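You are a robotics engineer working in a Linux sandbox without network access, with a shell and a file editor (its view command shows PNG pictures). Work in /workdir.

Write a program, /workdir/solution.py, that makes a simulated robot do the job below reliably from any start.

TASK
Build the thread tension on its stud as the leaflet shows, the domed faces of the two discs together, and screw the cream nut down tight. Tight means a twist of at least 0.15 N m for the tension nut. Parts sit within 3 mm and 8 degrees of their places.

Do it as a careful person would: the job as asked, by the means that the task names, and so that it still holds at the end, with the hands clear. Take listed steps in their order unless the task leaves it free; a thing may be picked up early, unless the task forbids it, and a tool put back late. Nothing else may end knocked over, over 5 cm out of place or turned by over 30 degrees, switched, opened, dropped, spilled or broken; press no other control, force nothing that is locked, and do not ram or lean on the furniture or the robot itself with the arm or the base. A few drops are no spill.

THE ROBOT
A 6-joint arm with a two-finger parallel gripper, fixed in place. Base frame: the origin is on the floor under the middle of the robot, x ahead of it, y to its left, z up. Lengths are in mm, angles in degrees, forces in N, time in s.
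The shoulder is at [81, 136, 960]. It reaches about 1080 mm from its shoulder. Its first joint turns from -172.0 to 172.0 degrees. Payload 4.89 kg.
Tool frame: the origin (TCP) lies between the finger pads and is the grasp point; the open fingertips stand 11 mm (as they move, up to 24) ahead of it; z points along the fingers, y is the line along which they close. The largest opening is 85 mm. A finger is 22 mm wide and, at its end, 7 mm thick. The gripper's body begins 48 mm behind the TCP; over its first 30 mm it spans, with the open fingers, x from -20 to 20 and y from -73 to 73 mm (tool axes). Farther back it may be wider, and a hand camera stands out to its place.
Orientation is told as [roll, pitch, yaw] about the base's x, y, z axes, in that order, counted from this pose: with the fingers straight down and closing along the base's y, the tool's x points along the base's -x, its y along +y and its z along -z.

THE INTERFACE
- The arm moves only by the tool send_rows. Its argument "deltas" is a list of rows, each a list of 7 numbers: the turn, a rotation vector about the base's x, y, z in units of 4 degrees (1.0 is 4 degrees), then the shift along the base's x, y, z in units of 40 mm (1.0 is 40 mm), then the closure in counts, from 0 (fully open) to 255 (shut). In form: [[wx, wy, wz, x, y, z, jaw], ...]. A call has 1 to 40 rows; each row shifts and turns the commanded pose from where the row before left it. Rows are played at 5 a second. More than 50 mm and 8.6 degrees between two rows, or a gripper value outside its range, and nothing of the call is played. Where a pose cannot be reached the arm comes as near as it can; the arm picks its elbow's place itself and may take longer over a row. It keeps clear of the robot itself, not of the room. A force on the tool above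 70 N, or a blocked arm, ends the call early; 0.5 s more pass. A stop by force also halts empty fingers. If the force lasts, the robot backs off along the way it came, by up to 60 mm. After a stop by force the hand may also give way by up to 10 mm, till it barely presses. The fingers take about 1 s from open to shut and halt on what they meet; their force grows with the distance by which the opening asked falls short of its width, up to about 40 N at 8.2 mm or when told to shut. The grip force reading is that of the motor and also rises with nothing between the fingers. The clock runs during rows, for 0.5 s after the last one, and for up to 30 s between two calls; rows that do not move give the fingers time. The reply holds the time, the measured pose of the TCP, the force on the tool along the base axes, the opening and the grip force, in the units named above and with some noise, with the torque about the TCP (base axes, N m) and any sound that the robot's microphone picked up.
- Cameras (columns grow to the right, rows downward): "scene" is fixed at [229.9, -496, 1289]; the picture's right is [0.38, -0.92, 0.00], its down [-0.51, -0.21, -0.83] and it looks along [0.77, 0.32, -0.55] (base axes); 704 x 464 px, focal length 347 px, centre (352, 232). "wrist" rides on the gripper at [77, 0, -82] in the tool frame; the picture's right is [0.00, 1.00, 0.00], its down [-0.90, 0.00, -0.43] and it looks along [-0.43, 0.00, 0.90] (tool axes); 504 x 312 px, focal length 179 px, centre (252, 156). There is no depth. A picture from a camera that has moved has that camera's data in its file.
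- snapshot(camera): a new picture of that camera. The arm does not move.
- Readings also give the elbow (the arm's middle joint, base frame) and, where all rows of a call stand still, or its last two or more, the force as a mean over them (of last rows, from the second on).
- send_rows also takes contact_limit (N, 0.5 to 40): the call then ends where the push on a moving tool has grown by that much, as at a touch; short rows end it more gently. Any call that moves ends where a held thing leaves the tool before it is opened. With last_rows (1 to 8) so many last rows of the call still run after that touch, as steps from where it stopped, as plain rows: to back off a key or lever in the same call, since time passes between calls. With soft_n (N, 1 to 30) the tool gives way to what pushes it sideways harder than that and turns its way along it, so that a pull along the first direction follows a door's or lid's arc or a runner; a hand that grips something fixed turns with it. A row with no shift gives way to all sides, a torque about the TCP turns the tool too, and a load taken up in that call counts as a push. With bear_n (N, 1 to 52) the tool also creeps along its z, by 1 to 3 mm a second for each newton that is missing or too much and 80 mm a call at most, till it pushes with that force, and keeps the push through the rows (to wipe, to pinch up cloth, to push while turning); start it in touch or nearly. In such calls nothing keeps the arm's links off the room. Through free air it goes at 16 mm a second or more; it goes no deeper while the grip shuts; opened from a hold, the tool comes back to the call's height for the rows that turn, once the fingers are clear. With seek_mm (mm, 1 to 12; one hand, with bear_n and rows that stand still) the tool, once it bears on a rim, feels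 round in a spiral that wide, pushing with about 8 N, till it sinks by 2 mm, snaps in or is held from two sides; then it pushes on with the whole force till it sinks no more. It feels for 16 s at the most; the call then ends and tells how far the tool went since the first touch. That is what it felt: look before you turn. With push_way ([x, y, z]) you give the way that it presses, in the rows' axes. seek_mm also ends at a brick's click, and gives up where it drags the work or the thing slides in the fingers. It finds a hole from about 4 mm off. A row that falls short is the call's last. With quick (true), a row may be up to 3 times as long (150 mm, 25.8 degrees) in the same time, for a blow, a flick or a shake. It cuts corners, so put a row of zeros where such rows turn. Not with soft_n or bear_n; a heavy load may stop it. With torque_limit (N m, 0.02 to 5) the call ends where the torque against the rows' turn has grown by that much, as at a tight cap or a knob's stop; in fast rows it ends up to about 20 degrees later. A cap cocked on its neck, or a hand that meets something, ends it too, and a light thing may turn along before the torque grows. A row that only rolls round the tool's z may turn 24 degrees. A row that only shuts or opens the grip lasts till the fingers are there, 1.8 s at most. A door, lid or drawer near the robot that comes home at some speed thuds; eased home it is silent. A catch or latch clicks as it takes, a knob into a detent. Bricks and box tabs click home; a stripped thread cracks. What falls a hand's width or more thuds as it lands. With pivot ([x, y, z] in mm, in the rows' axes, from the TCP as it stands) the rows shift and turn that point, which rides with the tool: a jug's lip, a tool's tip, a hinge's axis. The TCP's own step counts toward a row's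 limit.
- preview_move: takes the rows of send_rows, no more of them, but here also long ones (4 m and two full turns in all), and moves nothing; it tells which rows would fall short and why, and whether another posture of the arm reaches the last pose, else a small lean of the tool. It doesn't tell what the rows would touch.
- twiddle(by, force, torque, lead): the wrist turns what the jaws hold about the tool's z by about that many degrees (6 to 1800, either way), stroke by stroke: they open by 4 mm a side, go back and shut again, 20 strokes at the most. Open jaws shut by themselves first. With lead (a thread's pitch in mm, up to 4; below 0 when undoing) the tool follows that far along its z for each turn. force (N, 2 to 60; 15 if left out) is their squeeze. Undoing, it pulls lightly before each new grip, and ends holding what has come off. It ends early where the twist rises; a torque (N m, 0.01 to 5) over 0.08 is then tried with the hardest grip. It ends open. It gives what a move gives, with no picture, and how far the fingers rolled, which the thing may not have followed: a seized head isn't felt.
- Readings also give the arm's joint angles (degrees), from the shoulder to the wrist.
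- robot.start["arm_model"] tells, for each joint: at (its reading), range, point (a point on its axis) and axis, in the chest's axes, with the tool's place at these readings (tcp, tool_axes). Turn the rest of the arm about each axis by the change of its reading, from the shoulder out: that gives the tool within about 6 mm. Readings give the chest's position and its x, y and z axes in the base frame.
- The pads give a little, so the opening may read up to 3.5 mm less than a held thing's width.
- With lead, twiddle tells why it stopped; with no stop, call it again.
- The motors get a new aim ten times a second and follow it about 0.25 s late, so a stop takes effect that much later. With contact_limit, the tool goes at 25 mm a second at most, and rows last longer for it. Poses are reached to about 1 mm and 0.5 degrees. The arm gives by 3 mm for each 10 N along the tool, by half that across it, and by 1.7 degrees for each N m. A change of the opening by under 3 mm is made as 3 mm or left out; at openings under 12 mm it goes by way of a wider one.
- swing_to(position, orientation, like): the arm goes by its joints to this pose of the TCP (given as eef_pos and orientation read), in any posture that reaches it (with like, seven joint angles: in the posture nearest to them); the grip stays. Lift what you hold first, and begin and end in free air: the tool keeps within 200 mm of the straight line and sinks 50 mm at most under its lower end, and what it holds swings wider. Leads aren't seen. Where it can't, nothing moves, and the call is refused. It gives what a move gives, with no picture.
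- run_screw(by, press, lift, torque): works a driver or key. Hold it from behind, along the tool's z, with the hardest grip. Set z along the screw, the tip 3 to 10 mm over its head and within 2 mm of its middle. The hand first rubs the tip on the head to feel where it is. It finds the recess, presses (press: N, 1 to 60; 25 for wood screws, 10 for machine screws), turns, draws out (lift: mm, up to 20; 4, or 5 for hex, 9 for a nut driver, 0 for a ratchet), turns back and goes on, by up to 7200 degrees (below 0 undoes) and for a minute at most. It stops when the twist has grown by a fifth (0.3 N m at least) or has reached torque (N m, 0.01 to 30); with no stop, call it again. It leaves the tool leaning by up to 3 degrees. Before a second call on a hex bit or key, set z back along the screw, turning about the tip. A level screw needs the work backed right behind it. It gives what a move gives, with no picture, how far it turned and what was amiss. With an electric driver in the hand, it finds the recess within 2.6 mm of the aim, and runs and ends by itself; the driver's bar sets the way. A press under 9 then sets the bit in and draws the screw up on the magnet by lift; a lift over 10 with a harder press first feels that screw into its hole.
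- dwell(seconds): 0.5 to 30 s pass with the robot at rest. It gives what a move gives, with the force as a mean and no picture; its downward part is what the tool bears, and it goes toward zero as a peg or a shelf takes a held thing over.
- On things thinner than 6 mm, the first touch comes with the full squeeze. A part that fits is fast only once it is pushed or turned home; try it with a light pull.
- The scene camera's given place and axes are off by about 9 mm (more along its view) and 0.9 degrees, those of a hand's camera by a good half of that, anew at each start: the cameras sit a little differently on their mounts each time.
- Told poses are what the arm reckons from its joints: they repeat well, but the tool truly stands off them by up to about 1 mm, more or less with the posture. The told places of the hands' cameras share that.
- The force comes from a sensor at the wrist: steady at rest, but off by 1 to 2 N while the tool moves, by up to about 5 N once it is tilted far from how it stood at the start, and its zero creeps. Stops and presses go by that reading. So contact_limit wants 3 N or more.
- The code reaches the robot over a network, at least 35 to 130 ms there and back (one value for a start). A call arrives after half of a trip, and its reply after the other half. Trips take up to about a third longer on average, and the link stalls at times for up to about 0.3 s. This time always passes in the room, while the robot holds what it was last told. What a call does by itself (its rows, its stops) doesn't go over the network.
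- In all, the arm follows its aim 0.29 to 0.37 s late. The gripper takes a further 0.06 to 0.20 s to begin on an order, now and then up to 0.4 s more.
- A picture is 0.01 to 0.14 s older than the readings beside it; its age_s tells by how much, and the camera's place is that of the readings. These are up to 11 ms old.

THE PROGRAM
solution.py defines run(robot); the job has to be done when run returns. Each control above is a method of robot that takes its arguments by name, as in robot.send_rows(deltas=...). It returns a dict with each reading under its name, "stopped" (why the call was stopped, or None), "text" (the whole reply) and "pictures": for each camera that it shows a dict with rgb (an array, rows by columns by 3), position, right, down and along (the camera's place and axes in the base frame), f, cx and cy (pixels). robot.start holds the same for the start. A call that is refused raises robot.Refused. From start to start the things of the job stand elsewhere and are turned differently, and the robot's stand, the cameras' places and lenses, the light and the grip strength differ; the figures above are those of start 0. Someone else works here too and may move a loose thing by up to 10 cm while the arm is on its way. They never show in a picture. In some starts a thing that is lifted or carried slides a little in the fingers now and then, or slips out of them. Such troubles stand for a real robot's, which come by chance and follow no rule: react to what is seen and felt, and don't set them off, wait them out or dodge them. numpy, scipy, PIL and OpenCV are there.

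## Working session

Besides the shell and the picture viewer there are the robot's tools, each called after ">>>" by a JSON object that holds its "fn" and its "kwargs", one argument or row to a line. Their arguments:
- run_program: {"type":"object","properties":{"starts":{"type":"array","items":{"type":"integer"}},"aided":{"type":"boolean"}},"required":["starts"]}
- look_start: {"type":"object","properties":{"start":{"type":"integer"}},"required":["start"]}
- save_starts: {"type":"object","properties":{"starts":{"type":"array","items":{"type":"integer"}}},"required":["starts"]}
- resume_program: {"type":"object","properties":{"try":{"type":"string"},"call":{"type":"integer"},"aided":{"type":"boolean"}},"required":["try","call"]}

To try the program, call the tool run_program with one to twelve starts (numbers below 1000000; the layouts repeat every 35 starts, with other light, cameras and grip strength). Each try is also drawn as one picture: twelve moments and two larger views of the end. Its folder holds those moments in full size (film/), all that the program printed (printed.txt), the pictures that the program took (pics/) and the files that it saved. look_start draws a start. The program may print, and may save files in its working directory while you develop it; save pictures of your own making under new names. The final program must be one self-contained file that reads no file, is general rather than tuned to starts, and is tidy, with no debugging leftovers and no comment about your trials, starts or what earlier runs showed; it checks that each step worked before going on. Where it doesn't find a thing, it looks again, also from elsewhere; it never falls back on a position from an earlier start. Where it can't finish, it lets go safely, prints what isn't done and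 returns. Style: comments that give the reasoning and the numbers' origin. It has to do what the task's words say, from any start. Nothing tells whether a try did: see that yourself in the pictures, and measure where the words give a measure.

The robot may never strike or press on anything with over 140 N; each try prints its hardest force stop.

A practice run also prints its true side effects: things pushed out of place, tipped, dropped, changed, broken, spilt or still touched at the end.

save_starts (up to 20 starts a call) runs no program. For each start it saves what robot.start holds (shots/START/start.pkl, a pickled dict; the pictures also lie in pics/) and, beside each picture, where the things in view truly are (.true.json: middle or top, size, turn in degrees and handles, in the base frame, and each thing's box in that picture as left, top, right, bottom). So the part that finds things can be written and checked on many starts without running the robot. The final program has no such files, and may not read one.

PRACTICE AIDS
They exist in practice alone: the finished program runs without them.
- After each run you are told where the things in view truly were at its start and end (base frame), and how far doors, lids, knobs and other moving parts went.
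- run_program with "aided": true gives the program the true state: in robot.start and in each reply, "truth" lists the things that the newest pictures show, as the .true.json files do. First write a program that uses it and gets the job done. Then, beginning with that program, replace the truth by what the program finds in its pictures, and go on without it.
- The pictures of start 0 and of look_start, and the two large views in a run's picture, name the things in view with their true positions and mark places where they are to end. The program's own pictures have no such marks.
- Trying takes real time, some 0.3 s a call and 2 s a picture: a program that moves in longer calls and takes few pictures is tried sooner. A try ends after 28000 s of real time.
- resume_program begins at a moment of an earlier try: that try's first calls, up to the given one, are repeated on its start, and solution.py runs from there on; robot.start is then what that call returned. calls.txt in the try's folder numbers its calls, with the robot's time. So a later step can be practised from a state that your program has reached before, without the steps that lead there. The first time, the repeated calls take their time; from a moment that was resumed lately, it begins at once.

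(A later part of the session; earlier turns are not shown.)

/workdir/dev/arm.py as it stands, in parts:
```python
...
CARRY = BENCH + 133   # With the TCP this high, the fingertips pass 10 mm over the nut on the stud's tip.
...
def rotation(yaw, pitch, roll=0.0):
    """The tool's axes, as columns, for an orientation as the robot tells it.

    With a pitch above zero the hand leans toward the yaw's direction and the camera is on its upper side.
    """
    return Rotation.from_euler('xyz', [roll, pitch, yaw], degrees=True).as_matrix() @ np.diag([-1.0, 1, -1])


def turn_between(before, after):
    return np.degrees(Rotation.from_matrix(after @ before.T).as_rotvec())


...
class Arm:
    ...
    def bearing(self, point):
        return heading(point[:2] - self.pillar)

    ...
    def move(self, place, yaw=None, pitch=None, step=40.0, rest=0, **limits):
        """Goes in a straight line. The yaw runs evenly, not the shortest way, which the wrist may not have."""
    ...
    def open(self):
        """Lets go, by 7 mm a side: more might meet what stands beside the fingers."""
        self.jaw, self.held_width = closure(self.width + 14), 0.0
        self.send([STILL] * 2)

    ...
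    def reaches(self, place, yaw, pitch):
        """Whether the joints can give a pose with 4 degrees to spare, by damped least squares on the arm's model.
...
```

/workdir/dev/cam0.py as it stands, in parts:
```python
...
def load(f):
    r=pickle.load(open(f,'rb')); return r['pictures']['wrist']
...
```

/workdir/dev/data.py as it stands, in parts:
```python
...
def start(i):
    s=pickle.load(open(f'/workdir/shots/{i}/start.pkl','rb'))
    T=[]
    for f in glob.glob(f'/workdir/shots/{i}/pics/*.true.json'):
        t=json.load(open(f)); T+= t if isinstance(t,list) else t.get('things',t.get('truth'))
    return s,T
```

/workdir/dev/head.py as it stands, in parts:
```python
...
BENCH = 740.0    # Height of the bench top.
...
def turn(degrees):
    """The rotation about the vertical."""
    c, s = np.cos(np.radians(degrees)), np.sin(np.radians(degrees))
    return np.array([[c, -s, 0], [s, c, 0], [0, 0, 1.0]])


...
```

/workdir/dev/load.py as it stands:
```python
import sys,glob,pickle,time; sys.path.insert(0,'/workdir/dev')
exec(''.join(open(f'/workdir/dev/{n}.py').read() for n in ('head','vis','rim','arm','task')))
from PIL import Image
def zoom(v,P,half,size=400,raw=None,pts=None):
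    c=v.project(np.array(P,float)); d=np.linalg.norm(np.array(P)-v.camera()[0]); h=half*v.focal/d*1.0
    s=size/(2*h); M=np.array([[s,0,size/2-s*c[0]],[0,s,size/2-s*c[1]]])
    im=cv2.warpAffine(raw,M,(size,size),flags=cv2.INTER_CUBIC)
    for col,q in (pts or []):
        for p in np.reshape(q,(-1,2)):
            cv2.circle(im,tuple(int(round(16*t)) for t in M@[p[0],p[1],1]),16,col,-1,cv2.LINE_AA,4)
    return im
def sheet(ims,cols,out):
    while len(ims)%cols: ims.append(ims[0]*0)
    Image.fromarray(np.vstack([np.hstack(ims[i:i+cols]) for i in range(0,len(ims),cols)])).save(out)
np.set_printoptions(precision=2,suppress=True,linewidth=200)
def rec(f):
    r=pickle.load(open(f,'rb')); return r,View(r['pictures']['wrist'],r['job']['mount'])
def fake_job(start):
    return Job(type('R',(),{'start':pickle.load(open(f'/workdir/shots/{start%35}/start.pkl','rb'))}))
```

```bash
cd /workdir && cat dev/vis.py dev/rim.py
```

```text
# ---------------------------------------------------------------- pictures

class View:
    """A picture, evened out for the camera's colour cast and brightness, with the place it was taken from.

    mount is how the camera sits off its told place: a shift and a rotation vector in its own axes.
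    """

    def __init__(self, picture, mount=(0,) * 6):
        self.place = np.array(picture['position'], float)
        self.axes = np.column_stack([picture['right'], picture['down'], picture['along']])
        self.focal = picture['f']
        self.centre = np.array([picture['cx'], picture['cy']]) - 0.5  # Counted from the first pixel's middle.
        self.mount = np.array(mount, float)
        rgb = np.asarray(picture['rgb'], np.float32)
        light = rgb.mean(2)
        # The brighter half of any picture here is mostly bench, wall and paper, which are grey.
        pale = (light > np.percentile(light, 45)) & (rgb.max(2) < 250)
        cast = np.median(rgb[pale] / light[pale, None], axis=0)
        self.rgb = rgb / cast.astype(np.float32) / float(np.median(light[pale]))
        self.light = self.rgb.mean(2)
        # Logarithms make contrast and colour independent of shade; the offsets keep the grain of black down.
        self.tone = np.log(self.rgb + 0.1)
        r, g, b = np.moveaxis(np.log(cv2.GaussianBlur(self.rgb, (0, 0), 0.7) + 0.06), 2, 0)
        self.warm, self.green, self.yellow = r - b, g - r, g - b

    def camera(self, mount=None):
        mount = self.mount if mount is None else mount
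        return (self.place + self.axes @ mount[:3],
                self.axes @ Rotation.from_rotvec(np.radians(mount[3:])).as_matrix())

    def project(self, points, mount=None):
        place, axes = self.camera(mount)
        local = (points - place) @ axes
        return local[..., :2] / np.maximum(local[..., 2:], 1.0) * self.focal + self.centre

    def shows(self, pixels):
        rows, cols = self.light.shape
        return ((pixels >= 1) & (pixels <= [cols - 2, rows - 2])).all(-1)

    @staticmethod
    def sample(image, pixels):
        table = np.clip(pixels, -9999, 9999).astype(np.float32).reshape(len(pixels), -1, 2)
        values = cv2.remap(image, table, None, cv2.INTER_LINEAR, borderMode=cv2.BORDER_REPLICATE)
        return values.reshape(pixels.shape[:-1] + image.shape[2:])

    @cached_property
    def wood(self):
        """1 on the boards' brown, whose hue lies between yellow (0) and red (1)."""
        hue = -self.green / np.maximum(self.warm, 0.05)
        return ramp(self.warm, 0.15, 0.32) * ramp(hue, 0.15, 0.28) * ramp(hue, 0.8, 0.6)

    @cached_property
    def paint(self):
        """1 on the housing's dull green."""
        return ramp(np.minimum(self.green, 2 * self.yellow + 0.05), 0.02, 0.12)


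# ---------------------------------------------------------------- finding the kit from afar

CELL = 5.0  # Of a plan view: about what two pixels cover from across the room.


def plan_view(view, image, level, centre, reach):
    """A picture redrawn as seen from above, true for what lies at the given level, with its cells' x and y."""
    ticks = np.arange(-reach, reach + 1, CELL)
    x, y = np.meshgrid(centre[0] + ticks, centre[1] + ticks)
    pixels = view.project(np.dstack([x, y, np.full_like(x, BENCH + level)]))
    return (view.sample(image, pixels) * view.shows(pixels)).astype(np.float32), x, y


def box_mean(plan, yaw, along, across):
    """For each cell, the mean of a plan view over a turned rectangle beside it."""
    ticks = np.arange(-100, 101, CELL)
    x, y = np.meshgrid(ticks, ticks)
    u, v, _ = np.moveaxis(np.dstack([x, y, 0 * x]) @ turn(yaw), 2, 0)
    inside = (u >= along[0]) & (u <= along[1]) & (abs(v) <= across)
    return cv2.filter2D(plan, -1, (inside / inside.sum()).astype(np.float32))


def peaks(score, yaws, x, y, spacing):
    """The (score, pose) of each summit of a score over yaw, y and x, best first."""
    best = score.max(0)
    tops = (best == ndimage.maximum_filter(best, int(spacing / (x[0, 1] - x[0, 0])))) & (best > 0.1)
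    found = [(best[r, c], np.array([x[r, c], y[r, c], yaws[score[:, r, c].argmax()]])) for r, c in np.argwhere(tops)]
    return sorted(found, key=lambda f: -f[0])


def spot_boards(view, centre, reach):
    """Squares of wood, 110 mm wide, that are filled out to each side and have no wood just beyond it."""
    wood, x, y = plan_view(view, view.wood, 9, centre, reach)
    yaws = np.arange(0, 90, 7.5)
    score = []
    for yaw in yaws:
        within = [box_mean(wood, yaw + side, (30, 55), 55) for side in (0, 90, 180, 270)]
        beyond = [box_mean(wood, yaw + side, (66, 80), 50) for side in (0, 90, 180, 270)]
        whole = box_mean(wood, yaw, (-55, 55), 55)
        score.append((whole + np.min(within, 0) - np.mean(beyond, 0) - np.max(beyond, 0)) / 2)
    return peaks(np.array(score), yaws, x, y, 120)


def spot_kit(view, pillar):
    """The likeliest pair of boards within the arm's reach, with green paint between them: (score, near, far).

    A plain view of the kit scores about 1.4; other wooden things stay well under 1.
    """
    boards = [b for b in spot_boards(view, pillar, 1100)[:8] if 350 < apart(b[1], pillar) < 1150]
    best = (0, None, None)
    for i, (score_a, a) in enumerate(boards):
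        for score_b, b in boards[:i]:
            if 140 < apart(a, b) < 520:
                paint = cv2.blur(plan_view(view, view.paint, 18, (a + b) / 2, 150)[0], (13, 13)).max()
                score = min(score_a, score_b) + (score_a + score_b) / 4 + min(paint, 0.3)
                if score > best[0]:
                    best = (score, *sorted([a, b], key=lambda pose: apart(pose, pillar)))
    return best


# ---------------------------------------------------------------- measuring the boards and the housing

def crosses(eye, points, box):
    """Whether the lines of sight through the points come within 2 mm of the box."""
    high = np.array(box) + 2.0
    low = high * [-1, -1, 0]
    way = points - eye + 1e-9
    near, far = (low - eye) / way, (high - eye) / way
    return np.minimum(near, far).max(1) < np.maximum(near, far).min(1)


class Shape(namedtuple('Shape', 'boxes top colour contrast channel halo')):
    """A thing made of boxes (half length, half width, height) round a common middle.

    top is the level of what lies on it. colour names the map of a View in which it exceeds the bench by contrast,
    and channel the one of red, green and blue in which it is darkest. Its edge shows halo pixels too far out.
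    """

    def outline(self, pose, eye):
        """Points, 5 mm apart, on the edges that are seen against the background, and a step along each edge."""
        eye = (eye - placed(pose, [0, 0, 0])) @ turn(pose[2])
        points, steps = [], []
        for box in self.boxes:
            high = np.array(box)
            low = high * [-1, -1, 0]
            faces = np.array([eye < low, eye > high])
            for axis, i, j in np.ndindex(3, 2, 2):
                a, b = (axis + 1) % 3, (axis + 2) % 3
                if faces[i, a] == faces[j, b]:  # An outline runs between a seen face and a hidden one.
                    continue
                along = np.arange(low[axis] + 2.5, high[axis] - 1.5, 5.0)
                edge = np.zeros((len(along), 3))
                edge[:, axis], edge[:, a], edge[:, b] = along, (low, high)[i][a], (low, high)[j][b]
                for other in self.boxes:
                    if other is not box:
                        edge = edge[~crosses(eye, edge, other)]
                # Signed so that the step crossed with the line of sight points out of the box.
                step = np.eye(3)[axis] * (1 if (i == j) == faces[i, a] else -1)
                points.append(edge)
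                steps.append(np.tile(step, (len(edge), 1)))
        return np.vstack(points), np.vstack(steps)

    def covers(self, pose, points):
        """Whether the main box stands under each point."""
        local = (points - placed(pose, [0, 0, 0])) @ turn(pose[2])
        return (abs(local[..., :2]) < self.boxes[0][:2]).all(-1)


PEG_BOARD = Shape([(56.0, 58.0, 12.0)], 14.0, 'warm', 0.12, 2, 0.25)
HOUSING = Shape([(40.0, 26.0, 27.0), (62.0, 12.0, 2.5)], 31.0, 'green', 0.035, 0, -0.1)  # Its body and its lugs.


def trace(view, shape, pose):
    """The outline's points, their pixels and their outward directions in the picture."""
    points, steps = shape.outline(pose, view.camera()[0])
    pixels = view.project(placed(pose, points))
    along = view.project(placed(pose, points + steps)) - pixels
    outward = np.column_stack([-along[:, 1], along[:, 0]])
    return points, pixels, outward / (np.linalg.norm(outward, axis=1, keepdims=True) + 1e-9)


def match(views, shape, guess, reach, yaws, cell):
    """Poses near a guess, best first, by how much of the outline has the shape's colour on its inside only."""
    ticks = np.arange(-reach, reach + 1, cell)
    x, y = np.meshgrid(ticks, ticks)
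    shifts = np.dstack([x, y, 0 * x]).reshape(-1, 1, 3)
    score = np.zeros((len(yaws), x.size))
    for view in views:
        colour = getattr(view, shape.colour)
        for k, yaw in enumerate(yaws):
            pose = [guess[0], guess[1], yaw]
            points, _, outward = trace(view, shape, pose)
            pixels = view.project(placed(pose, points) + shifts)
            gap = 4 * view.focal / np.linalg.norm(placed(pose, [0, 0, 0]) - view.place) * outward  # 4 mm.
            step = view.sample(colour, pixels - gap) - view.sample(colour, pixels + gap)
            score[k] += (np.clip(step / (2.5 * shape.contrast), -1, 1) * view.shows(pixels)).mean(1) / len(views)
    return [pose for _, pose in peaks(score.reshape(-1, *x.shape), yaws, x + guess[0], y + guess[1], 40)]


def find_edges(view, shape, pose, span):
    """Searches span pixels to either side of the outline for the real edge.

    Gives the points that have one, its pixels and outward directions, and the number of points tried.
    """
    points, pixels, outward = trace(view, shape, pose)
    ticks = np.arange(-span, span + 0.01, 0.25)
    side = np.column_stack([-outward[:, 1], outward[:, 0]])
    lines = pixels[:, None] + ticks[:, None] * outward[:, None]

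    def profile(image, offset):
        return np.mean([view.sample(image, lines + (offset * outward + k * side)[:, None]) for k in (-1, 0, 1)], 0)

    # Colour tells which edge is meant, brightness tells more sharply where it is. Black outside is a finger.
    channel, colour = view.rgb[..., shape.channel].copy(), getattr(view, shape.colour)
    rise = profile(channel, 0.75) - profile(channel, -0.75)
    fits = (profile(colour, -2.0) - profile(colour, 2.5) > shape.contrast) & (profile(view.light, 2.5) > 0.3)
    best = np.where(fits, rise, -1).argmax(1)
    rows, inner = np.arange(len(best)), np.clip(best, 2, len(ticks) - 3)
    before, peak, after = (rise[rows, inner + k] for k in (-2, 0, 2))
    bend = np.minimum(before - 2 * peak + after, -1e-6)
    at = ticks[inner] + np.clip(0.25 * (before - after) / bend, -0.5, 0.5)  # The top of a parabola.
    found = pixels + (at[:, None] - shape.halo) * outward
    good = fits[rows, best] & (best == inner) & (peak > 0.04) & (peak >= np.maximum(before, after))
    good &= view.shows(found - 3 * outward) & view.shows(found + 3 * outward)
    return points[good], found[good], outward[good], len(points)


def adjust(views, shapes, poses, spans=(6, 4, 2.5, 2), calibrate=False):
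    """Fits the shapes' poses to their edges in ever narrower searches; with calibrate, the views' mount too.

    Gives the poses and, for each shape, the share of its outline that lies within 0.8 pixels of an edge.
    """
    poses = np.array(poses, float)
    # Weak pulls keep the fit defined: the poses to where they were, the mount to within 10 mm and 1 degree.
    weight = np.r_[np.full(poses.size, 0.01), [0.1, 0.1, 0.1, 1, 1, 1] * calibrate]
    for span in spans:
        seen = [(view, k, *find_edges(view, shape, poses[k], span)) for view in views for k, shape in enumerate(shapes)]
        prior = np.r_[poses.ravel(), np.zeros(6 * calibrate)]

        def misses(x):
            mount = x[poses.size:] if calibrate else None
            return [((view.project(placed(x[3 * k:3 * k + 3], points), mount) - found) * outward).sum(1)
                    for view, k, points, found, outward, _ in seen]

        fit = least_squares(lambda x: np.concatenate(misses(x) + [(x - prior) * weight]),
                            np.r_[poses.ravel(), views[0].mount if calibrate else []],
                            loss='cauchy', f_scale=span / 5, max_nfev=25).x
        poses = fit[:poses.size].reshape(-1, 3)
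        if calibrate:
            for view in views:
                view.mount = fit[poses.size:]
    share = np.array([(abs(miss) < 0.8).sum() / entry[-1] for miss, entry in zip(misses(fit), seen)])
    return poses, share.reshape(len(views), len(shapes)).mean(0)


def spot_housing(views, middle):
    """The pose within 150 mm of a place at which the housing's outline fits best, if there is any."""
    fits = [adjust(views, [HOUSING], [guess], (6, 4, 2.5))
            for guess in match(views, HOUSING, middle, 150, np.arange(0, 180, 10.0), 5.0)[:4]]
    return max(fits, key=lambda fit: fit[1][0])[0][0] if fits else None


# ---------------------------------------------------------------- finding the round parts

Fit = namedtuple('Fit', 'score centre axis')


def silhouette(view, part, centre, axis):
    """Pixels evenly round a part's outline, with their outward directions."""
    hull = cv2.convexHull(view.project(rims(part, centre, axis)).astype(np.float32))[:, 0]
    hull = np.vstack([hull, hull[:1]])
    run = np.r_[0, np.cumsum(np.linalg.norm(np.diff(hull, axis=0), axis=1))]
    marks = np.linspace(0, run[-1], 48, endpoint=False)
    pixels = np.column_stack([np.interp(marks, run, hull[:, k]) for k in (0, 1)])
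    along = np.roll(pixels, -1, 0) - np.roll(pixels, 1, 0)
    outward = np.column_stack([along[:, 1], -along[:, 0]])
    return pixels, outward / (np.linalg.norm(outward, axis=1, keepdims=True) + 1e-9)


def rim_scores(view, part, centre, axis, shifts):
    """For each shift of the part, how much of its outline runs along an edge in the picture (0 to 1).

    Either side may be the brighter, as the metal parts mirror what is round them.
    """
    pixels, outward = silhouette(view, part, centre, axis)
    pixels = pixels + (view.project(centre + shifts) - view.project(centre))[:, None]

    def step(way):
        return np.linalg.norm(view.sample(view.tone, pixels + way) - view.sample(view.tone, pixels - way), axis=-1)

    return np.tanh(np.maximum(step(outward) - step(outward[:, ::-1] * [1, -1]), 0) / 0.3).mean(1)


def best_shift(views, part, centre, axis, shifts):
    score = np.mean([rim_scores(view, part, centre, axis, shifts) for view in views], 0)
    return Fit(score.max(), centre + shifts[score.argmax()], axis)


def best_fit(fits):
    return max(fits, key=lambda fit: fit.score)


def fit_flat(views, part, guess, reach, axis=UP):
    """Fits a part that lies flat at the guess's height."""
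    rough = best_shift(views, part, guess, axis, grid(reach, 0.75))
    return best_shift(views, part, rough.centre, axis, grid(0.75, 0.25))


def fit_tilted(views, part, guess, reach):
    """Fits a part that may lie any way up, on its side or propped against something."""
    axes = [UP, -UP] + [axis for tilt in range(22, 160, 22) for axis in cone(UP, tilt, 12)]
    shifts = grid(reach, 1.5, np.arange(-5, 11, 2.5))
    fits = sorted((best_shift(views, part, guess, axis, shifts) for axis in axes), key=lambda fit: -fit.score)[:6]
    for angle, cell in ((10, 1), (10, 1), (5, 0.5), (5, 0.5), (2.5, 0.5)):
        shifts = grid(cell, cell, (-cell, 0, cell))
        fits = [best_fit(best_shift(views, part, fit.centre, axis, shifts)
                         for axis in [fit.axis] + cone(fit.axis, angle, 6)) for fit in fits]
    return best_fit(fits)


def tint_miss(views, part, centre, axis=UP):
    """How far the colour at a place is from the part's: about 0.1 on the part, and 0.3 or more on other things."""
    ring = centre + min(part.height / 2, 4) * UP + 0.33 * part.diameter * circle(axis, 18)
    looks = part.tint + np.linspace(0, part.gloss, 11)[:, None] * np.subtract([0, 0, 0.4], part.tint)
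    misses = []
    for view in views:
        pixels = view.project(ring)
        if view.shows(pixels).all():
            green, yellow, light = (np.median(view.sample(m, pixels)) for m in (view.green, view.yellow, view.light))
            # Brightness counts for less than hue: it changes with shade.
            misses.append(np.linalg.norm((looks - [green, yellow, np.log(light + 0.06)]) * [1, 1, 0.3], axis=1).min())
    return np.median(misses) if misses else 1.0


def right_way_up(view, disc, centre):
    """Whether a disc shows the face that belongs on top, to a camera about above it.

    The hollow face has a dark groove 11.5 mm from its middle, inside a bright lip; the domed face darkens only at
    its edge. So the groove's depth less the edge's is about 0.2 for the one and about 0 for the other.
    """
    middles = centre + 1.5 * UP + grid(2.5, 0.5)[:, None]

    def groove(radius):
        inner, middle, outer = (np.log(view.sample(view.light, view.project(middles + r * circle(UP, 36))) + 0.1)
                                for r in (radius - 2, radius, radius + 1.5))
        return np.percentile(np.minimum(inner, outer) - middle, 40, axis=1).max()

    return (groove(11.5) - groove(13) > 0.07) == (disc is UPPER_DISC)


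def likeness(view, part, guess):
    """How much a place looks like the part lying flat (under 0.2 if it is bare), and the part's middle."""
    fit = fit_flat([view], part, guess, 4.5)
    return fit.score - tint_miss([view], part, fit.centre), fit.centre


def orient_board(views, pose, parts):
    """Turns a board's pose by the quarters that put the parts on their pegs: (mean miss of tint, pose)."""
    def miss(turned):
        return np.mean([tint_miss(views, part, placed(turned, [*part.peg, PEG + part.height / 2])) for part in parts])

    turned = min((pose + [0, 0, 90 * quarter] for quarter in range(4)), key=miss)
    return miss(turned), turned


def changes(old, new, known):
    """How much each pixel differs from an earlier picture from the same place (0 to 1), and whether it counts.

    known holds clouds of points whose change is no news.
    """
    sight = new.axes[:, 2]
    square = new.place + sight * (BENCH - new.place[2]) / sight[2] + grid(60, 120)
    warp = cv2.getPerspectiveTransform(*(view.project(square).astype(np.float32) for view in (old, new)))
    # The root evens out the grain, and the cut at 1.2 the glare.
    before, after = (cv2.GaussianBlur(np.sqrt(np.minimum(view.rgb, 1.2)), (0, 0), 0.7) for view in (old, new))
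    before = cv2.warpPerspective(before, warp, after.shape[1::-1], borderMode=cv2.BORDER_REPLICATE)
    window = np.ones((3, 3))  # The two may be a pixel out of register.
    beyond = np.maximum(after - cv2.dilate(before, window), cv2.erode(before, window) - after).max(2)
    # What is dark in both is the floor, or a finger in the way.
    counted = (np.maximum(before, after).max(2) > 0.55).astype(np.float32)
    for points in known:
        hull = cv2.convexHull(np.round(new.project(points)).astype(np.int32))
        cv2.fillConvexPoly(counted, hull, 0)
        cv2.polylines(counted, [hull], True, 0, 3)
    return np.dstack([ramp(beyond, 0.03, 0.15) * counted, counted])


def spot_changes(old_views, new_views, known, surface, size):
    """Points of a surface (a square grid), best first, where something of about this size has turned up."""
    sums = 0
    for old, new in zip(old_views, new_views):
        pixels = new.project(surface)
        sums = sums + new.sample(changes(old, new, known), pixels) * new.shows(pixels)[..., None]
    cells = size / apart(surface[0, 0], surface[0, 1])
    changed, seen = np.moveaxis(cv2.GaussianBlur(sums, (0, 0), cells / 4), 2, 0)
    score = changed / (seen + 1)  # One picture alone counts for half.
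    tops = (score == ndimage.maximum_filter(score, int(cells))) & (score > 0.08)
    return surface[tops][np.argsort(-score[tops])]
```

```bash
cd /workdir && cat dev/build.py dev/x5.py dev/lg.sh dev/ed.py; ls runs/027_start20 | head -30; sed -n 490,520p runs/027_start20/calls.txt | cut -c1-260
```

```text
import sys,pickle,ast,numpy as np
names=('head','vis','rim','arm','task')+(() if 'final' in sys.argv else ('debug',))
src=''.join(open(f'/workdir/dev/{n}.py').read() for n in names)
for a in sys.argv[1:]:
    if a=='final': continue
    if a.endswith('.pkl'):
        j=pickle.load(open(a,'rb'))['job']
        src+=f"""
def survey(self):
    self.mount=np.array({j['mount'].tolist()})
    self.kit=Kit([np.array({j['boards'][0].tolist()}),np.array({j['boards'][1].tolist()})],np.array({j['housing'].tolist()}))
    self.fitted={j['done']}; self.kit.waiting=list(PARTS[self.fitted:])
    self.arm.jaw=SHUT if self.arm.reading['grip_force']>10 else closure(self.arm.width)
Job.survey=survey
def work(self):
    self.survey()
    for part in PARTS[self.fitted:]:
        self.fit(part); self.fitted+=1
Job.work=work
_ai=Arm.__init__
def ai(self,robot):
    if 'arm_model' not in robot.start: robot.start['arm_model']={pickle.load(open('/workdir/shots/0/start.pkl','rb'))['arm_model']}
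    _ai(self,robot)
Arm.__init__=ai
"""
    else: src+='\n'+open(a).read()
ast.parse(src); open('/workdir/solution.py','w').write(src)
_thread, _tighten = Job.thread, Job.tighten
DROPPED = set()
def thread(self, part):
    if part.name not in DROPPED:
        DROPPED.add(part.name)
        arm = self.arm
        rng = np.random.default_rng(int(abs(self.kit.housing[0] * 1000)) + len(DROPPED))
        tip = placed(self.kit.housing, [0, 0, TIP]); here = arm.place.copy()
        d = np.r_[(tip - here)[:2], 0]
        arm.move(here + rng.uniform(0.05, 0.75) * d, arm.yaw, rng.choice([30, 30, 55]))
        held, arm.held_width = arm.held_width, 0
        arm.jaw = closure(arm.width + 10)
        arm.move(arm.place + 20 * d / np.linalg.norm(d), step=10, rest=1)
        note('DROP', part, arm.place)
        arm.jaw, arm.held_width = SHUT, held
    _thread(self, part)
Job.thread = thread
#!/bin/bash
# lg.sh run from-pattern count
grep -n "" runs/$1/log.txt | sed -n "$2" | sed -e 's/stopped in row \([0-9]*\): the force on the tool changed.*/row\1 contact/' -e 's/stopped in row [0-9]*: it sank.*/sank/' -e 's/\.00\b//g' -e 's/\(\.[0-9]\)[0-9]\b/\1/g' | grep -v -E "^[0-9]+:(likeness|relocate|take|fit |choose -> None)" | cut -c1-${3:-190}
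def edit(p, pairs):
    s=open(p).read()
    for a,b in pairs:
        assert s.count(a)==1,(p,a,s.count(a))
        s=s.replace(a,b)
    open(p,'w').write(s)
def between(p,a,b):
    s=open(p).read(); i=s.index(a); return s[i:s.index(b,i)]
001_sightings.pkl
002_look_at.pkl
003_look_at.pkl
004_look_at.pkl
005_look_at.pkl
006_look_at.pkl
007_take.pkl
008_take.pkl
009_look_at.pkl
010_take.pkl
011_look_at.pkl
012_look_at.pkl
013_look_at.pkl
014_look_at.pkl
015_look_at.pkl
016_look_at.pkl
017_look_at.pkl
018_look_at.pkl
019_take.pkl
020_take.pkl
021_look_at.pkl
022_take.pkl
023_look_at.pkl
024_look_at.pkl
025_look_at.pkl
026_look_at.pkl
027_look_at.pkl
028_look_at.pkl
029_look_at.pkl
030_look_at.pkl
490 879.4 s send_rows
491 883.8 s send_rows
492 884.9 s send_rows
493 886.0 s send_rows
494 888.0 s send_rows
495 889.7 s send_rows
496 891.3 s send_rows
497 897.3 s send_rows
498 899.0 s send_rows
499 901.8 s send_rows
500 903.1 s send_rows
501 904.7 s send_rows
502 906.6 s send_rows
503 910.3 s send_rows
504 911.4 s send_rows
505 912.5 s send_rows
506 914.4 s send_rows
```

```bash
cd /workdir && cat dev/debug.py; grep -n "" runs/027_start20/log.txt | grep -n -E "89[0-9]\.[0-9]|90[0-9]\.[0-9]" | cut -c1-330 | head -30; cat dev/probe.py dev/x4.py; python3 -c "
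import pickle; print(pickle.load(open('shots/0/start.pkl','rb'))['arm_model'])"
```

```text
# ---- development only ----
import pickle, sys
np.set_printoptions(precision=2, suppress=True, linewidth=250)
LOG = open('log.txt', 'w')
DBG = {'n': 0}
def fmt(x):
    if isinstance(x, Part): return x.name.replace(' ', '_')
    if isinstance(x, View): return 'view'
    if isinstance(x, (float, np.floating)): return '%.2f' % x
    if isinstance(x, np.ndarray): return ' '.join(str(x.ravel()).split())
    if isinstance(x, (tuple, list)): return '(' + ', '.join(fmt(y) for y in x[:6]) + ')'
    return str(x)
def note(*a):
    print(*[fmt(x) for x in a], file=LOG, flush=True)
def show(tag):
    l = DBG['job'].arm.reading
    note('  >', tag, l['time'], l['eef_pos'], l['orientation'], 'F', l.get('mean force', l['force']), 'w', l['gripper_width'], l['grip_force'], (l['stopped'] or '')[:90], l.get('sound', ''))
_init, _send = Job.__init__, Arm.send
def init(self, robot):
    _init(self, robot); DBG['job'] = self
def snap(self):
    tag = sys._getframe(1).f_code.co_name
    r = self.robot.snapshot(camera='wrist')
    DBG['truth'] = r.get('truth'); DBG['n'] += 1; DBG['tag'] = '%03d_%s' % (DBG['n'], tag)
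    r['arm'] = {k: v for k, v in self.arm.reading.items() if k not in ('pictures', 'truth')}
    r['job'] = dict(mount=self.mount, boards=self.kit and list(self.kit.boards), housing=self.kit and self.kit.housing, done=self.fitted)
    pickle.dump(r, open(DBG['tag'] + '.pkl', 'wb'))
    return View(r['pictures']['wrist'], self.mount)
def send(self, rows, **k):
    try: ok = _send(self, rows, **k)
    except Mishap as m:
        show('MISHAP'); raise
    if not ok or self.reading.get('sound'): show('seek' if 'seek_mm' in k else 'STOP')
    return ok
Job.__init__, Job.snap, Arm.send = init, snap, send
def true_of(part):
    return [(np.array(t['centre']), t['tilt']) for t in DBG.get('truth') or [] if t['name'].split()[-1] in part.name and (t['name'] == part.name or 'disc' in part.name)]
def logged(name, args=True, truth=False):
    f = getattr(Job, name)
    def g(self, *a, **k):
        try: r = f(self, *a, **k)
        except Exception as e:
            note(name, 'RAISED', repr(e)[:100]); raise
        note(name, *(a if args else ()), '->', r, *(['truth', DBG['tag'], true_of(a[0])] if truth else []))
        return r
    setattr(Job, name, g)
for n in ('fit', 'take', 'fetch', 'feel_down', 'ease_down', 'turn_over', 'set_down', 'relocate', 'tighten', 'grip', 'feel_top', 'check_stack'): logged(n)
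for n in ('search', 'inspect'): logged(n, truth=True)
logged('choose', False)
_like, _adjust, _shut = likeness, adjust, Arm.shut
def likeness(v, p, g):
    r = _like(v, p, g); note('likeness', p, r[0], r[1] - g); return r
def adjust(views, shapes, *a, **k):
    r = _adjust(views, shapes, *a, **k)
    if len(shapes) == 3: note('survey', r, views[0].mount)
    return r
def shut(self):
    _shut(self); show('shut')
Arm.shut = shut
_drawn = Arm.travel
def travel(self, place, yaw, pitch, opening=None):
    moves = []; _move = self.move
    self.move = lambda *a, **k: (moves.append(1), _move(*a, **k))[1]
    low = self.place[2] < CARRY - 3
    try: _drawn(self, place, yaw, pitch, opening)
    finally: del self.move
    if len(moves) > 1 + low + (place[2] < CARRY): note('DETOUR', np.array(place), yaw, pitch)
Arm.travel = travel
203:203:  > MISHAP 906.60 (765.40, -367.60, 783.00) (-65.90, 71.00, 1.70) F (-127.20, -0.40, 98.90) w 58.10 0.00 stopped in row 2: the force on the tool passed its limit at 427 N (the readings are from a 
import pickle,sys
m=pickle.load(open('/workdir/shots/0/start.pkl','rb'))['arm_model']
src=''.join(open(f'/workdir/dev/{n}.py').read() for n in ('head','arm'))+f'\nMODEL={m}\n'+open(sys.argv[1]).read()
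open('/workdir/solution.py','w').write(src)
def run(robot):
    robot.start.setdefault('arm_model', MODEL)
    arm = Arm(robot)
    def where(c):
        arm.travel(np.r_[c[:2] + [0, 5], BENCH + 90], 120, 10, 60)
        r = robot.snapshot(camera='wrist')
        t = sorted([t for t in r.get('truth') or [] if 'disc' in t['name']], key=lambda t: apart(t['centre'], c))
        if t and apart(t[0]['centre'], c) < 40: return np.array(t[0]['centre'], float), t[0]['tilt']
        print('no truth', len(r.get('truth') or [])); return c, None
    c = np.array([722., -342.6, 742])
    for pitch, press, slow, opening in ((0, 0, 0, 38), (0, 1.0, 1, 34), (30, 0, 0, 38), (30, 1.0, 1, 34), (0, 2, 0, 34), (15, 0.5, 0, 34)):
        c, tilt = where(c)
        place = np.r_[c[:2], BENCH] - rotation(120, pitch) @ lowest_corner(pitch, 26.4)
        arm.travel(place + 12 * UP, 120, pitch, opening)
        arm.move(place - 4 * UP, step=1, rest=1, contact_limit=3)
        z0 = arm.place[2]
        arm.send([STILL] * 3, bear_n=2 + press * 2, push_way=[0, 0, -1])
        z1, f1 = arm.place[2], arm.reading.get('mean force')
        try:
            if slow:
                for w in (31, 28, 25):
                    arm.jaw = closure(w); arm.send([STILL] * 2)
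            arm.shut()
        except Mishap as m: print('mishap', m)
        print(pitch, press, slow, opening, 'c', c, tilt, 'plan', place[2].round(1), 'touch', z0, z1, f1, 'shut', arm.place[2], arm.reading.get('mean force'), 'w', arm.width)
        arm.move(arm.place + 15 * UP, step=3, rest=2); w = arm.width
        print('     lifted w', w)
        if w > 5: arm.move(arm.place - 14 * UP, step=2, rest=1, contact_limit=3)
        arm.jaw = closure(40); arm.send([STILL] * 3)
    print(where(c))
{'at': [-8.78, 0.32, 0.0, 94.68, 95.0, 89.96, -8.75], 'range': [[-170.0, 170.0], [-95.0, 112.0], [0.0, 0.0], [2.0, 164.0], [-66.0, 273.0], [-170.0, 170.0], [-175.0, 175.0]], 'point': [[60.0, 0.0, 0.0], [81.1, 136.4, 0.0], [81.1, 136.4, 0.0], [63.4, 6.6, 425.0], [449.4, -53.1, 390.8], [468.8, 72.5, 390.8], [567.6, 57.3, 290.8]], 'axis': [[0.0, 0.0, 1.0], [0.1526, 0.9883, 0.0], [0.0, 0.0, 0.0], [0.1526, 0.9883, 0.0], [-0.1526, -0.9883, 0.0], [-0.9883, 0.1526, 0.0], [0.0001, 0.0007, -1.0]], 'slides': [False, False, False, False, False, False, False], 'tcp': [567.6, 57.4, 148.8], 'tool_axes': [[-1.0, 0.0005, -0.0001], [0.0005, 1.0, 0.0007], [0.0001, 0.0007, -1.0]]}
```

```bash
cd /workdir && sed -n 192,212p runs/027_start20/log.txt | cut -c1-420; cat dev/t20.py
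```

```text
likeness disc_with_its_dome_down -0.16 [4.5 4. 0. ]
take disc_with_its_dome_down -> False
inspect disc_with_its_dome_down [ 740.57 -344.83 736.5 ] -> (0.81, [ 738.82 -348.33 742. ], [-0. -0. -1.]) truth 125_look_at (([ 720. -438. 789.], 0), ([ 739. -348. 742.], 0))
search disc_with_its_dome_down -> (0.81, [ 738.82 -348.33 742. ], [-0. -0. -1.]) truth 125_look_at (([ 720. -438. 789.], 0), ([ 739. -348. 742.], 0))
choose -> (53.36, [ 738.82 -341.61 765.12], -90.00, -40.00)
  > STOP 883.80 (738.40, -340.80, 764.30) (0.10, -40.10, -90.00) F (0.50, -0.90, 3.40) w 37.60 0.00 stopped in row 18: the force on the tool changed by as much as was asked; the commanded po 
  > shut 888.00 (739.40, -341.50, 765.10) (0.10, -40.10, -90.00) F (0.43, -1.01, 4.04) w 26.20 29.70  
grip [ 738.82 -348.33 742. ] (53.36, [ 738.82 -341.61 765.12], -90.00, -40.00) True -> True
choose -> (20.00, [ 758.16 -325.45 760.53], 70.15, 68.00)
set_down 90.15 68.00 -> None
turn_over disc_with_its_dome_down [ 738.82 -348.33 742. ] [-0. -0. -1.] 180.00 -> True
  > MISHAP 906.60 (765.40, -367.60, 783.00) (-65.90, 71.00, 1.70) F (-127.20, -0.40, 98.90) w 58.10 0.00 stopped in row 2: the force on the tool passed its limit at 427 N (the readings are from a 
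search RAISED Mishap('the arm fell short of a pose')
fetch RAISED Mishap('the arm fell short of a pose')
  > MISHAP 910.30 (828.30, -473.80, 858.50) (-66.10, 55.50, 7.20) F (27.30, -21.80, -6.70) w 27.70 0.00 stopped in row 2: the force on the tool passed its limit at 402 N (the readings are from a 
  > MISHAP 911.40 (816.30, -517.90, 867.40) (-75.00, 53.90, -4.10) F (19.00, -21.60, 2.30) w 20.10 0.10 stopped in row 1: the force on the tool passed its limit at 263 N (the readings are from a 
  > MISHAP 912.50 (823.40, -546.20, 858.50) (-62.10, 57.50, 8.70) F (-0.10, 0.10, 2.80) w 26.20 0.10 stopped in row 1: the force on the tool passed its limit at 279 N (the readings are from a 
fit RAISED Trouble('the disc with its dome down could not be fitted in 8 tries')
  > MISHAP 914.40 (831.10, -536.40, 840.40) (-68.60, 48.90, 3.70) F (174.70, -116.50, 5.00) w 61.90 0.10 stopped in row 1: the arm was blocked (arm near the robot's body); the commanded pose is n 
exec(open('/workdir/dev/load.py').read())
job=fake_job(5); arm=job.arm
for k,v in arm.model.items(): print(k,np.array(v).tolist())
print(arm.chest)
def ik(arm,place,yaw,pitch):
    model, goal = arm.model, rotation(yaw, pitch)
    angles = np.array(model['at'], float)
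    angles[0] += arm.bearing(place) - arm.bearing(arm.chest + model['tcp'])
    angles[-1] = angles[0] - yaw
    for _ in range(30):
        spin, shift, screws = np.eye(3), arm.chest, []
        for axis, point, change in zip(model['axis'], model['point'], angles - model['at']):
            axis, point = spin @ axis, spin @ point + shift
            joint = Rotation.from_rotvec(np.radians(change) * axis).as_matrix()
            spin, shift = joint @ spin, joint @ (shift - point) + point
            screws.append((axis, point))
        tcp = spin @ model['tcp'] + shift
        miss = np.r_[place - tcp, 5 * turn_between(spin @ np.transpose(model['tool_axes']), goal)]
        if np.linalg.norm(miss) < 0.5: return angles,np.array([p for a,p in screws])
        rates = np.array([np.r_[np.radians(np.cross(axis, tcp - point)), 5 * axis] for axis, point in screws]).T
        change = rates.T @ np.linalg.solve(rates @ rates.T + 0.05 * np.eye(6), miss)
        angles += change / max(1, abs(change).max() / 20)
if __name__=='__main__':
    for p,y,t in (((278,667.5,794),188.5,68.6),((278,667.5,765),188.5,68.6),((438,718,797),212,30),((360,931,781),215,30),((375,551,781),202,30),((302,667,765),20,-40)):
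        a,P=ik(arm,np.array(p,float),y,t); print(p,y,t,a,'levels',P[3:,2]-BENCH); print('    ',P[4:].round().tolist())
```

```bash
cd /workdir && cat > dev/x6.py <<'E'
def run(robot):
    robot.start.setdefault('arm_model', MODEL)
    arm = Arm(robot)
    r = robot.start
    print({k: v for k, v in r.items() if k not in ('pictures', 'arm_model', 'truth', 'text')})
    print(arm.yaw, arm.bearing(arm.place))
E
python3 dev/probe.py dev/x6.py; ls runs/027_start20 | tail -8; cat dev/load.py
```

```text
125_look_at.pkl
calls.txt
film
film.png
log.txt
pics
printed.txt
solution.py
import sys,glob,pickle,time; sys.path.insert(0,'/workdir/dev')
exec(''.join(open(f'/workdir/dev/{n}.py').read() for n in ('head','vis','rim','arm','task')))
from PIL import Image
def zoom(v,P,half,size=400,raw=None,pts=None):
    c=v.project(np.array(P,float)); d=np.linalg.norm(np.array(P)-v.camera()[0]); h=half*v.focal/d*1.0
    s=size/(2*h); M=np.array([[s,0,size/2-s*c[0]],[0,s,size/2-s*c[1]]])
    im=cv2.warpAffine(raw,M,(size,size),flags=cv2.INTER_CUBIC)
    for col,q in (pts or []):
        for p in np.reshape(q,(-1,2)):
            cv2.circle(im,tuple(int(round(16*t)) for t in M@[p[0],p[1],1]),16,col,-1,cv2.LINE_AA,4)
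    return im
def sheet(ims,cols,out):
    while len(ims)%cols: ims.append(ims[0]*0)
    Image.fromarray(np.vstack([np.hstack(ims[i:i+cols]) for i in range(0,len(ims),cols)])).save(out)
np.set_printoptions(precision=2,suppress=True,linewidth=200)
def rec(f):
    r=pickle.load(open(f,'rb')); return r,View(r['pictures']['wrist'],r['job']['mount'])
def fake_job(start):
    return Job(type('R',(),{'start':pickle.load(open(f'/workdir/shots/{start%35}/start.pkl','rb'))}))
```

>>> {"fn": "resume_program", "kwargs": {
  "try": "027_start20",
  "call": 501
}}

```text
start 20: the program ran to its end; ended at 905 s after 0 calls; force stops 0; side effects: none; picture: runs/028_start20/film.png
truly, at the start (base frame, mm): check spring barrel middle [614.0, -317.0, 770.0], turned 142.0 degrees; felt washer middle [885.0, -447.0, 766.0], turned -175.0 degrees; tension disc middle [577.0, -364.0, 766.0], turned 142.0 degrees; tension disc middle [880.0, -387.0, 766.0], turned -175.0 degrees; tension nut middle [829.0, -452.0, 770.0], turned -175.0 degrees; yellow lead middle [340.0, -374.0, 743.0]; yellow plug middle [285.0, -507.0, 748.0], turned -180.0 degrees; yellow plug middle [395.0, -507.0, 748.0], turned 180.0 degrees; blue plug middle [235.0, -499.0, 747.0], turned 180.0 degrees
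truly, at the end (base frame, mm): check spring barrel middle [720.0, -438.0, 777.0], turned 117.0 degrees; felt washer middle [720.0, -438.0, 785.0], turned -50.0 degrees; tension disc middle [720.0, -438.0, 789.0], turned -140.0 degrees; tension disc middle [759.0, -335.0, 742.0], turned 20.0 degrees; release washer middle [658.0, -351.0, 766.0], turned 142.0 degrees; cone spring middle [825.0, -394.0, 772.0], turned -175.0 degrees; stop washer middle [625.0, -398.0, 768.0], turned 142.0 degrees; tension nut middle [826.0, -455.0, 772.0], turned -179.0 degrees; peg board middle [855.0, -422.0, 754.0], turned -175.0 degrees; peg board middle [617.0, -358.0, 754.0], turned 142.0 degrees; leaflet middle [759.0, -610.0, 873.0], turned 179.0 degrees; thumb nut middle [1051.0, -398.0, 770.0], turned 180.0 degrees; return spring middle [1107.0, -398.0, 789.0], turned 180.0 degrees; peg board middle [1135.0, -398.0, 754.0], turned -180.0 degrees; yellow plug middle [395.0, -507.0, 748.0], turned 180.0 degrees; thumb nut middle [1163.0, -398.0, 770.0], turned 180.0 degrees
{'stopped': None, 'time': 904.7, 'eef_pos': [758.5, -324.9, 873.0], 'orientation': [0.2, 68.2, 70.3], 'force': [0.8, 0.1, 2.6], 'moment': [0.35, -0.09, -0.13], 'gripper_width': 40.3, 'grip_force': 0.1, 'joint angles': [-18.2, 56.0, 0.0, 69.3, 120.9, 158.1, -85.3], 'elbow': [396.9, -103.0, 1196.8], "joints allow a turn about the tool's z of": [120.0, 0.0], 'chest position': [0.0, -0.1, 959.9], 'chest axes': [[1.0, 0.0, 0.0], [0.0, 1.0, 0.0], [0.0, 0.0, 1.0]]}
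70.29999999999998 -24.938259045624065
```

```bash
cd /workdir && python3 - <<'E'
import pickle,numpy as np
r=pickle.load(open('runs/027_start20/006_look_at.pkl','rb')); print(r['arm']['eef_pos'],r['arm']['orientation'],r['arm']['joint angles'])
E
cat > dev/x6.py <<'E'
import time
def run(robot):
    robot.start.setdefault('arm_model', MODEL)
    arm = Arm(robot)
    def prev(rows, **k):
        deltas = [[*map(float, np.divide(row, [4, 4, 4, 40, 40, 40])), 100] for row in rows]
        t=time.time(); r = robot.preview_move(deltas=deltas); print({k: v for k, v in r.items() if k != 'pictures'}, time.time()-t); print()
    arm.send = prev
    p = arm.place
    arm.move(p + [20, -100, 40], 125, 30)
    arm.move(p + [-120, 50, 0])
    arm.move(p, 70, 30)
    arm.move(p, 40, 68)
    arm.move(p, 90, 68)
    arm.move(p + [900, 0, 0])
E
python3 dev/probe.py dev/x6.py
```

```text
[750.9, -328.1, 909.6] [0.4, 29.7, 120.2] [-31.0, 35.9, 0.0, 89.9, 152.2, 104.2, -154.5]
```

>>> {"fn": "resume_program", "kwargs": {
  "try": "027_start20",
  "call": 501
}}

```text
start 20: the program ran to its end; ended at 905 s after 6 calls; force stops 0; side effects: none; picture: runs/029_start20/film.png
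truly, at the start (base frame, mm): check spring barrel middle [614.0, -317.0, 770.0], turned 142.0 degrees; felt washer middle [885.0, -447.0, 766.0], turned -175.0 degrees; tension disc middle [577.0, -364.0, 766.0], turned 142.0 degrees; tension disc middle [880.0, -387.0, 766.0], turned -175.0 degrees; tension nut middle [829.0, -452.0, 770.0], turned -175.0 degrees; yellow lead middle [340.0, -374.0, 743.0]; yellow plug middle [285.0, -507.0, 748.0], turned -180.0 degrees; yellow plug middle [395.0, -507.0, 748.0], turned 180.0 degrees; blue plug middle [235.0, -499.0, 747.0], turned 180.0 degrees
truly, at the end (base frame, mm): check spring barrel middle [720.0, -438.0, 777.0], turned 117.0 degrees; felt washer middle [720.0, -438.0, 785.0], turned -50.0 degrees; tension disc middle [720.0, -438.0, 789.0], turned -140.0 degrees; tension disc middle [759.0, -335.0, 742.0], turned 20.0 degrees; release washer middle [658.0, -351.0, 766.0], turned 142.0 degrees; cone spring middle [825.0, -394.0, 772.0], turned -175.0 degrees; stop washer middle [625.0, -398.0, 768.0], turned 142.0 degrees; tension nut middle [826.0, -455.0, 772.0], turned -179.0 degrees; peg board middle [855.0, -422.0, 754.0], turned -175.0 degrees; peg board middle [617.0, -358.0, 754.0], turned 142.0 degrees; leaflet middle [759.0, -610.0, 873.0], turned 179.0 degrees; thumb nut middle [1051.0, -398.0, 770.0], turned 180.0 degrees; return spring middle [1107.0, -398.0, 789.0], turned 180.0 degrees; peg board middle [1135.0, -398.0, 754.0], turned -180.0 degrees; yellow plug middle [395.0, -507.0, 748.0], turned 180.0 degrees; thumb nut middle [1163.0, -398.0, 770.0], turned 180.0 degrees
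{'stopped': None, 'text': "would fall short: row 1, 2, 3, 4, 5, 6, 7, 8, 9 (row 1: the arm would meet the robot's body; short by 11.0 mm and 7.0 degrees; another posture of the arm reaches the last pose)", 'would fall short': "row 1, 2, 3, 4, 5, 6, 7, 8, 9 (row 1: the arm would meet the robot's body; short by 11.0 mm and 7.0 degrees; another posture of the arm reaches the last pose)"} 0.171112060546875

{'stopped': None, 'text': 'every row is in reach', 'every row is in reach': ''} 0.10724329948425293

{'stopped': None, 'text': 'every row is in reach', 'every row is in reach': ''} 0.11761236190795898

{'stopped': None, 'text': 'every row is in reach', 'every row is in reach': ''} 0.09782147407531738

{'stopped': None, 'text': "would fall short: row 1, 2, 3 (row 1: the arm would meet the robot's body; short by 0.0 mm and 7.0 degrees; another posture of the arm reaches the last pose)", 'would fall short': "row 1, 2, 3 (row 1: the arm would meet the robot's body; short by 0.0 mm and 7.0 degrees; another posture of the arm reaches the last pose)"} 0.11699628829956055

{'stopped': None, 'text': 'would fall short: row 4, 5, 6, 7, 8, 9, 10, 11, 12, 13, 14, 15, 16, 17, 18, 19, 20, 21, 22, 23 (row 4: joint 3 at its end (1 is at the shoulder); short by 12.0 mm and 0.0 degrees; no clear posture reaches the last pose from here)', 'would fall short': 'row 4, 5, 6, 7, 8, 9, 10, 11, 12, 13, 14, 15, 16, 17, 18, 19, 20, 21, 22, 23 (row 4: joint 3 at its end (1 is at the shoulder); short by 12.0 mm and 0.0 degrees; no clear posture reaches the last pose from here)'} 0.19318175315856934
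```

```bash
cd /workdir && cat > dev/x6.py <<'E'
def ik(arm,place,yaw,pitch):
    model, goal = arm.model, rotation(yaw, pitch)
    angles = np.array(model['at'], float)
    angles[0] += arm.bearing(place) - arm.bearing(arm.chest + model['tcp'])
    angles[-1] = angles[0] - yaw
    for _ in range(30):
        spin, shift, screws = np.eye(3), arm.chest, []
        for axis, point, change in zip(model['axis'], model['point'], angles - model['at']):
            axis, point = spin @ axis, spin @ point + shift
            joint = Rotation.from_rotvec(np.radians(change) * axis).as_matrix()
            spin, shift = joint @ spin, joint @ (shift - point) + point
            screws.append((axis, point))
        tcp = spin @ model['tcp'] + shift
        miss = np.r_[place - tcp, 5 * turn_between(spin @ np.transpose(model['tool_axes']), goal)]
        if np.linalg.norm(miss) < 0.5: return angles
        rates = np.array([np.r_[np.radians(np.cross(axis, tcp - point)), 5 * axis] for axis, point in screws]).T
        change = rates.T @ np.linalg.solve(rates @ rates.T + 0.05 * np.eye(6), miss)
        angles += change / max(1, abs(change).max() / 20)
    return np.zeros(7)
def run(robot):
    robot.start.setdefault('arm_model', MODEL)
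    arm = Arm(robot); arm.jaw = 100.
    arm.move(arm.place, arm.yaw, 30)
    out = open('map.txt', 'w')
    for r in (600, 800):
      for z in (CARRY, BENCH + 22):
        p = np.r_[arm.pillar, z] + turn(-25) @ [r, 0, 0]
        for pitch in (-40, 45, 56, 68):
            line = ''
            for d in range(-150, 171, 20):
                yaw = -25 + d
                poses = [[*arm.place, arm.yaw, arm.pitch], [*p[:2], CARRY, yaw, 20], [*p[:2], CARRY, yaw, pitch], [*p, yaw, pitch]]
                rows = []
                for a, b in zip(poses, poses[1:]):
                    q = np.linspace(a, b, 7)
                    rows += [[*(turn_between(rotation(*u[3:]), rotation(*v[3:])) / 4), *((v - u)[:3] / 40), 100.] for u, v in zip(q, q[1:])]
                t = robot.preview_move(deltas=[[float(x) for x in row] for row in rows])['text']
                a = ik(arm, p, yaw, pitch)
                c = '.' if 'every' in t else 'B' if 'body' in t else 'J' if 'joint' in t else '?'
                line += c.lower() + ' ' if not arm.reaches(p, yaw, pitch) and c != '.' else (c + ' ' if arm.reaches(p, yaw, pitch) else '_ ')
                print(r, z, pitch, d, a.round(), arm.reaches(p, yaw, pitch), t[:200], file=out)
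            print(r, z, '%4d' % pitch, line)
E
python3 dev/probe.py dev/x6.py
```

```text
(no output)
```

>>> {"fn": "resume_program", "kwargs": {
  "try": "027_start20",
  "call": 501
}}

```text
start 20: the program ran to its end; ended at 945 s after 273 calls; force stops 0; side effects: none; picture: runs/030_start20/film.png
truly, at the start (base frame, mm): check spring barrel middle [614.0, -317.0, 770.0], turned 142.0 degrees; felt washer middle [885.0, -447.0, 766.0], turned -175.0 degrees; tension disc middle [577.0, -364.0, 766.0], turned 142.0 degrees; tension disc middle [880.0, -387.0, 766.0], turned -175.0 degrees; tension nut middle [829.0, -452.0, 770.0], turned -175.0 degrees; yellow lead middle [340.0, -374.0, 743.0]; yellow plug middle [285.0, -507.0, 748.0], turned -180.0 degrees; yellow plug middle [395.0, -507.0, 748.0], turned 180.0 degrees; blue plug middle [235.0, -499.0, 747.0], turned 180.0 degrees
truly, at the end (base frame, mm): felt washer middle [720.0, -438.0, 785.0], turned -50.0 degrees; tension disc middle [720.0, -438.0, 789.0], turned -140.0 degrees; tension disc middle [759.0, -335.0, 742.0], turned 20.0 degrees; release washer middle [658.0, -351.0, 766.0], turned 142.0 degrees; cone spring middle [825.0, -394.0, 772.0], turned -175.0 degrees; stop washer middle [625.0, -398.0, 768.0], turned 142.0 degrees; tension nut middle [826.0, -455.0, 772.0], turned -179.0 degrees; peg board middle [855.0, -422.0, 754.0], turned -175.0 degrees; peg board middle [617.0, -358.0, 754.0], turned 142.0 degrees; leaflet middle [759.0, -610.0, 873.0], turned 179.0 degrees; thumb nut middle [1051.0, -398.0, 770.0], turned 180.0 degrees; return spring middle [1107.0, -398.0, 789.0], turned 180.0 degrees; ram middle [1077.0, -488.0, 794.0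], turned -180.0 degrees; peg board middle [1135.0, -398.0, 754.0], turned -180.0 degrees; yellow plug middle [395.0, -507.0, 748.0], turned 180.0 degrees; thumb nut middle [1163.0, -398.0, 770.0], turned 180.0 degrees
600 873.0  -40 . . . . . . . . . . . . . . . . j 
600 873.0   45 . . . . . . . . . . . . . . . . j 
600 873.0   56 . . . . . . . . . . . . . . . . j 
600 873.0   68 . . . . . . . . . . . . . . . . j 
600 762.0  -40 . . . . . . . . . . . . . . . . j 
600 762.0   45 . . . . . . . . . . . . . . . . j 
600 762.0   56 _ . . . . . . . . . . . . . _ _ j 
600 762.0   68 _ _ . . . . . . . . . . . _ _ _ j 
800 873.0  -40 j _ . . . . . . . . . . . . j j j 
800 873.0   45 . . . . . j j j j j j . . . . . j 
800 873.0   56 . . . . _ j j j j j j . . . . . j 
800 873.0   68 . . . . j j j j j j j j . . . . j 
800 762.0  -40 j _ . . . . . . . . . . . . j j j 
800 762.0   45 . . . . . j j j j j j . . . . . j 
800 762.0   56 _ . . . . j j j j j j . . . _ _ j 
800 762.0   68 _ _ . . j j j j j j j j . _ _ _ j
```

```bash
cd /workdir && sed -i 's/for r in (600, 800):/for r in (600, 770):/; s/for z in (CARRY, BENCH + 22):/for z in (CARRY,):/; s/for pitch in (-40, 45, 56, 68):/for pitch in (56, 62, 68):/; s/for d in range(-150, 171, 20):/for d in [*range(-120,-59,5), *range(70,131,5)]:/; s/arm.move(arm.place, arm.yaw, 30)/pass/; s/poses = \[\[\*arm.place, arm.yaw, arm.pitch\], /poses = [[*arm.place, arm.yaw, arm.pitch], [*arm.place, arm.yaw, 30], /' dev/x6.py && python3 dev/probe.py dev/x6.py
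```

```text
(no output)
```

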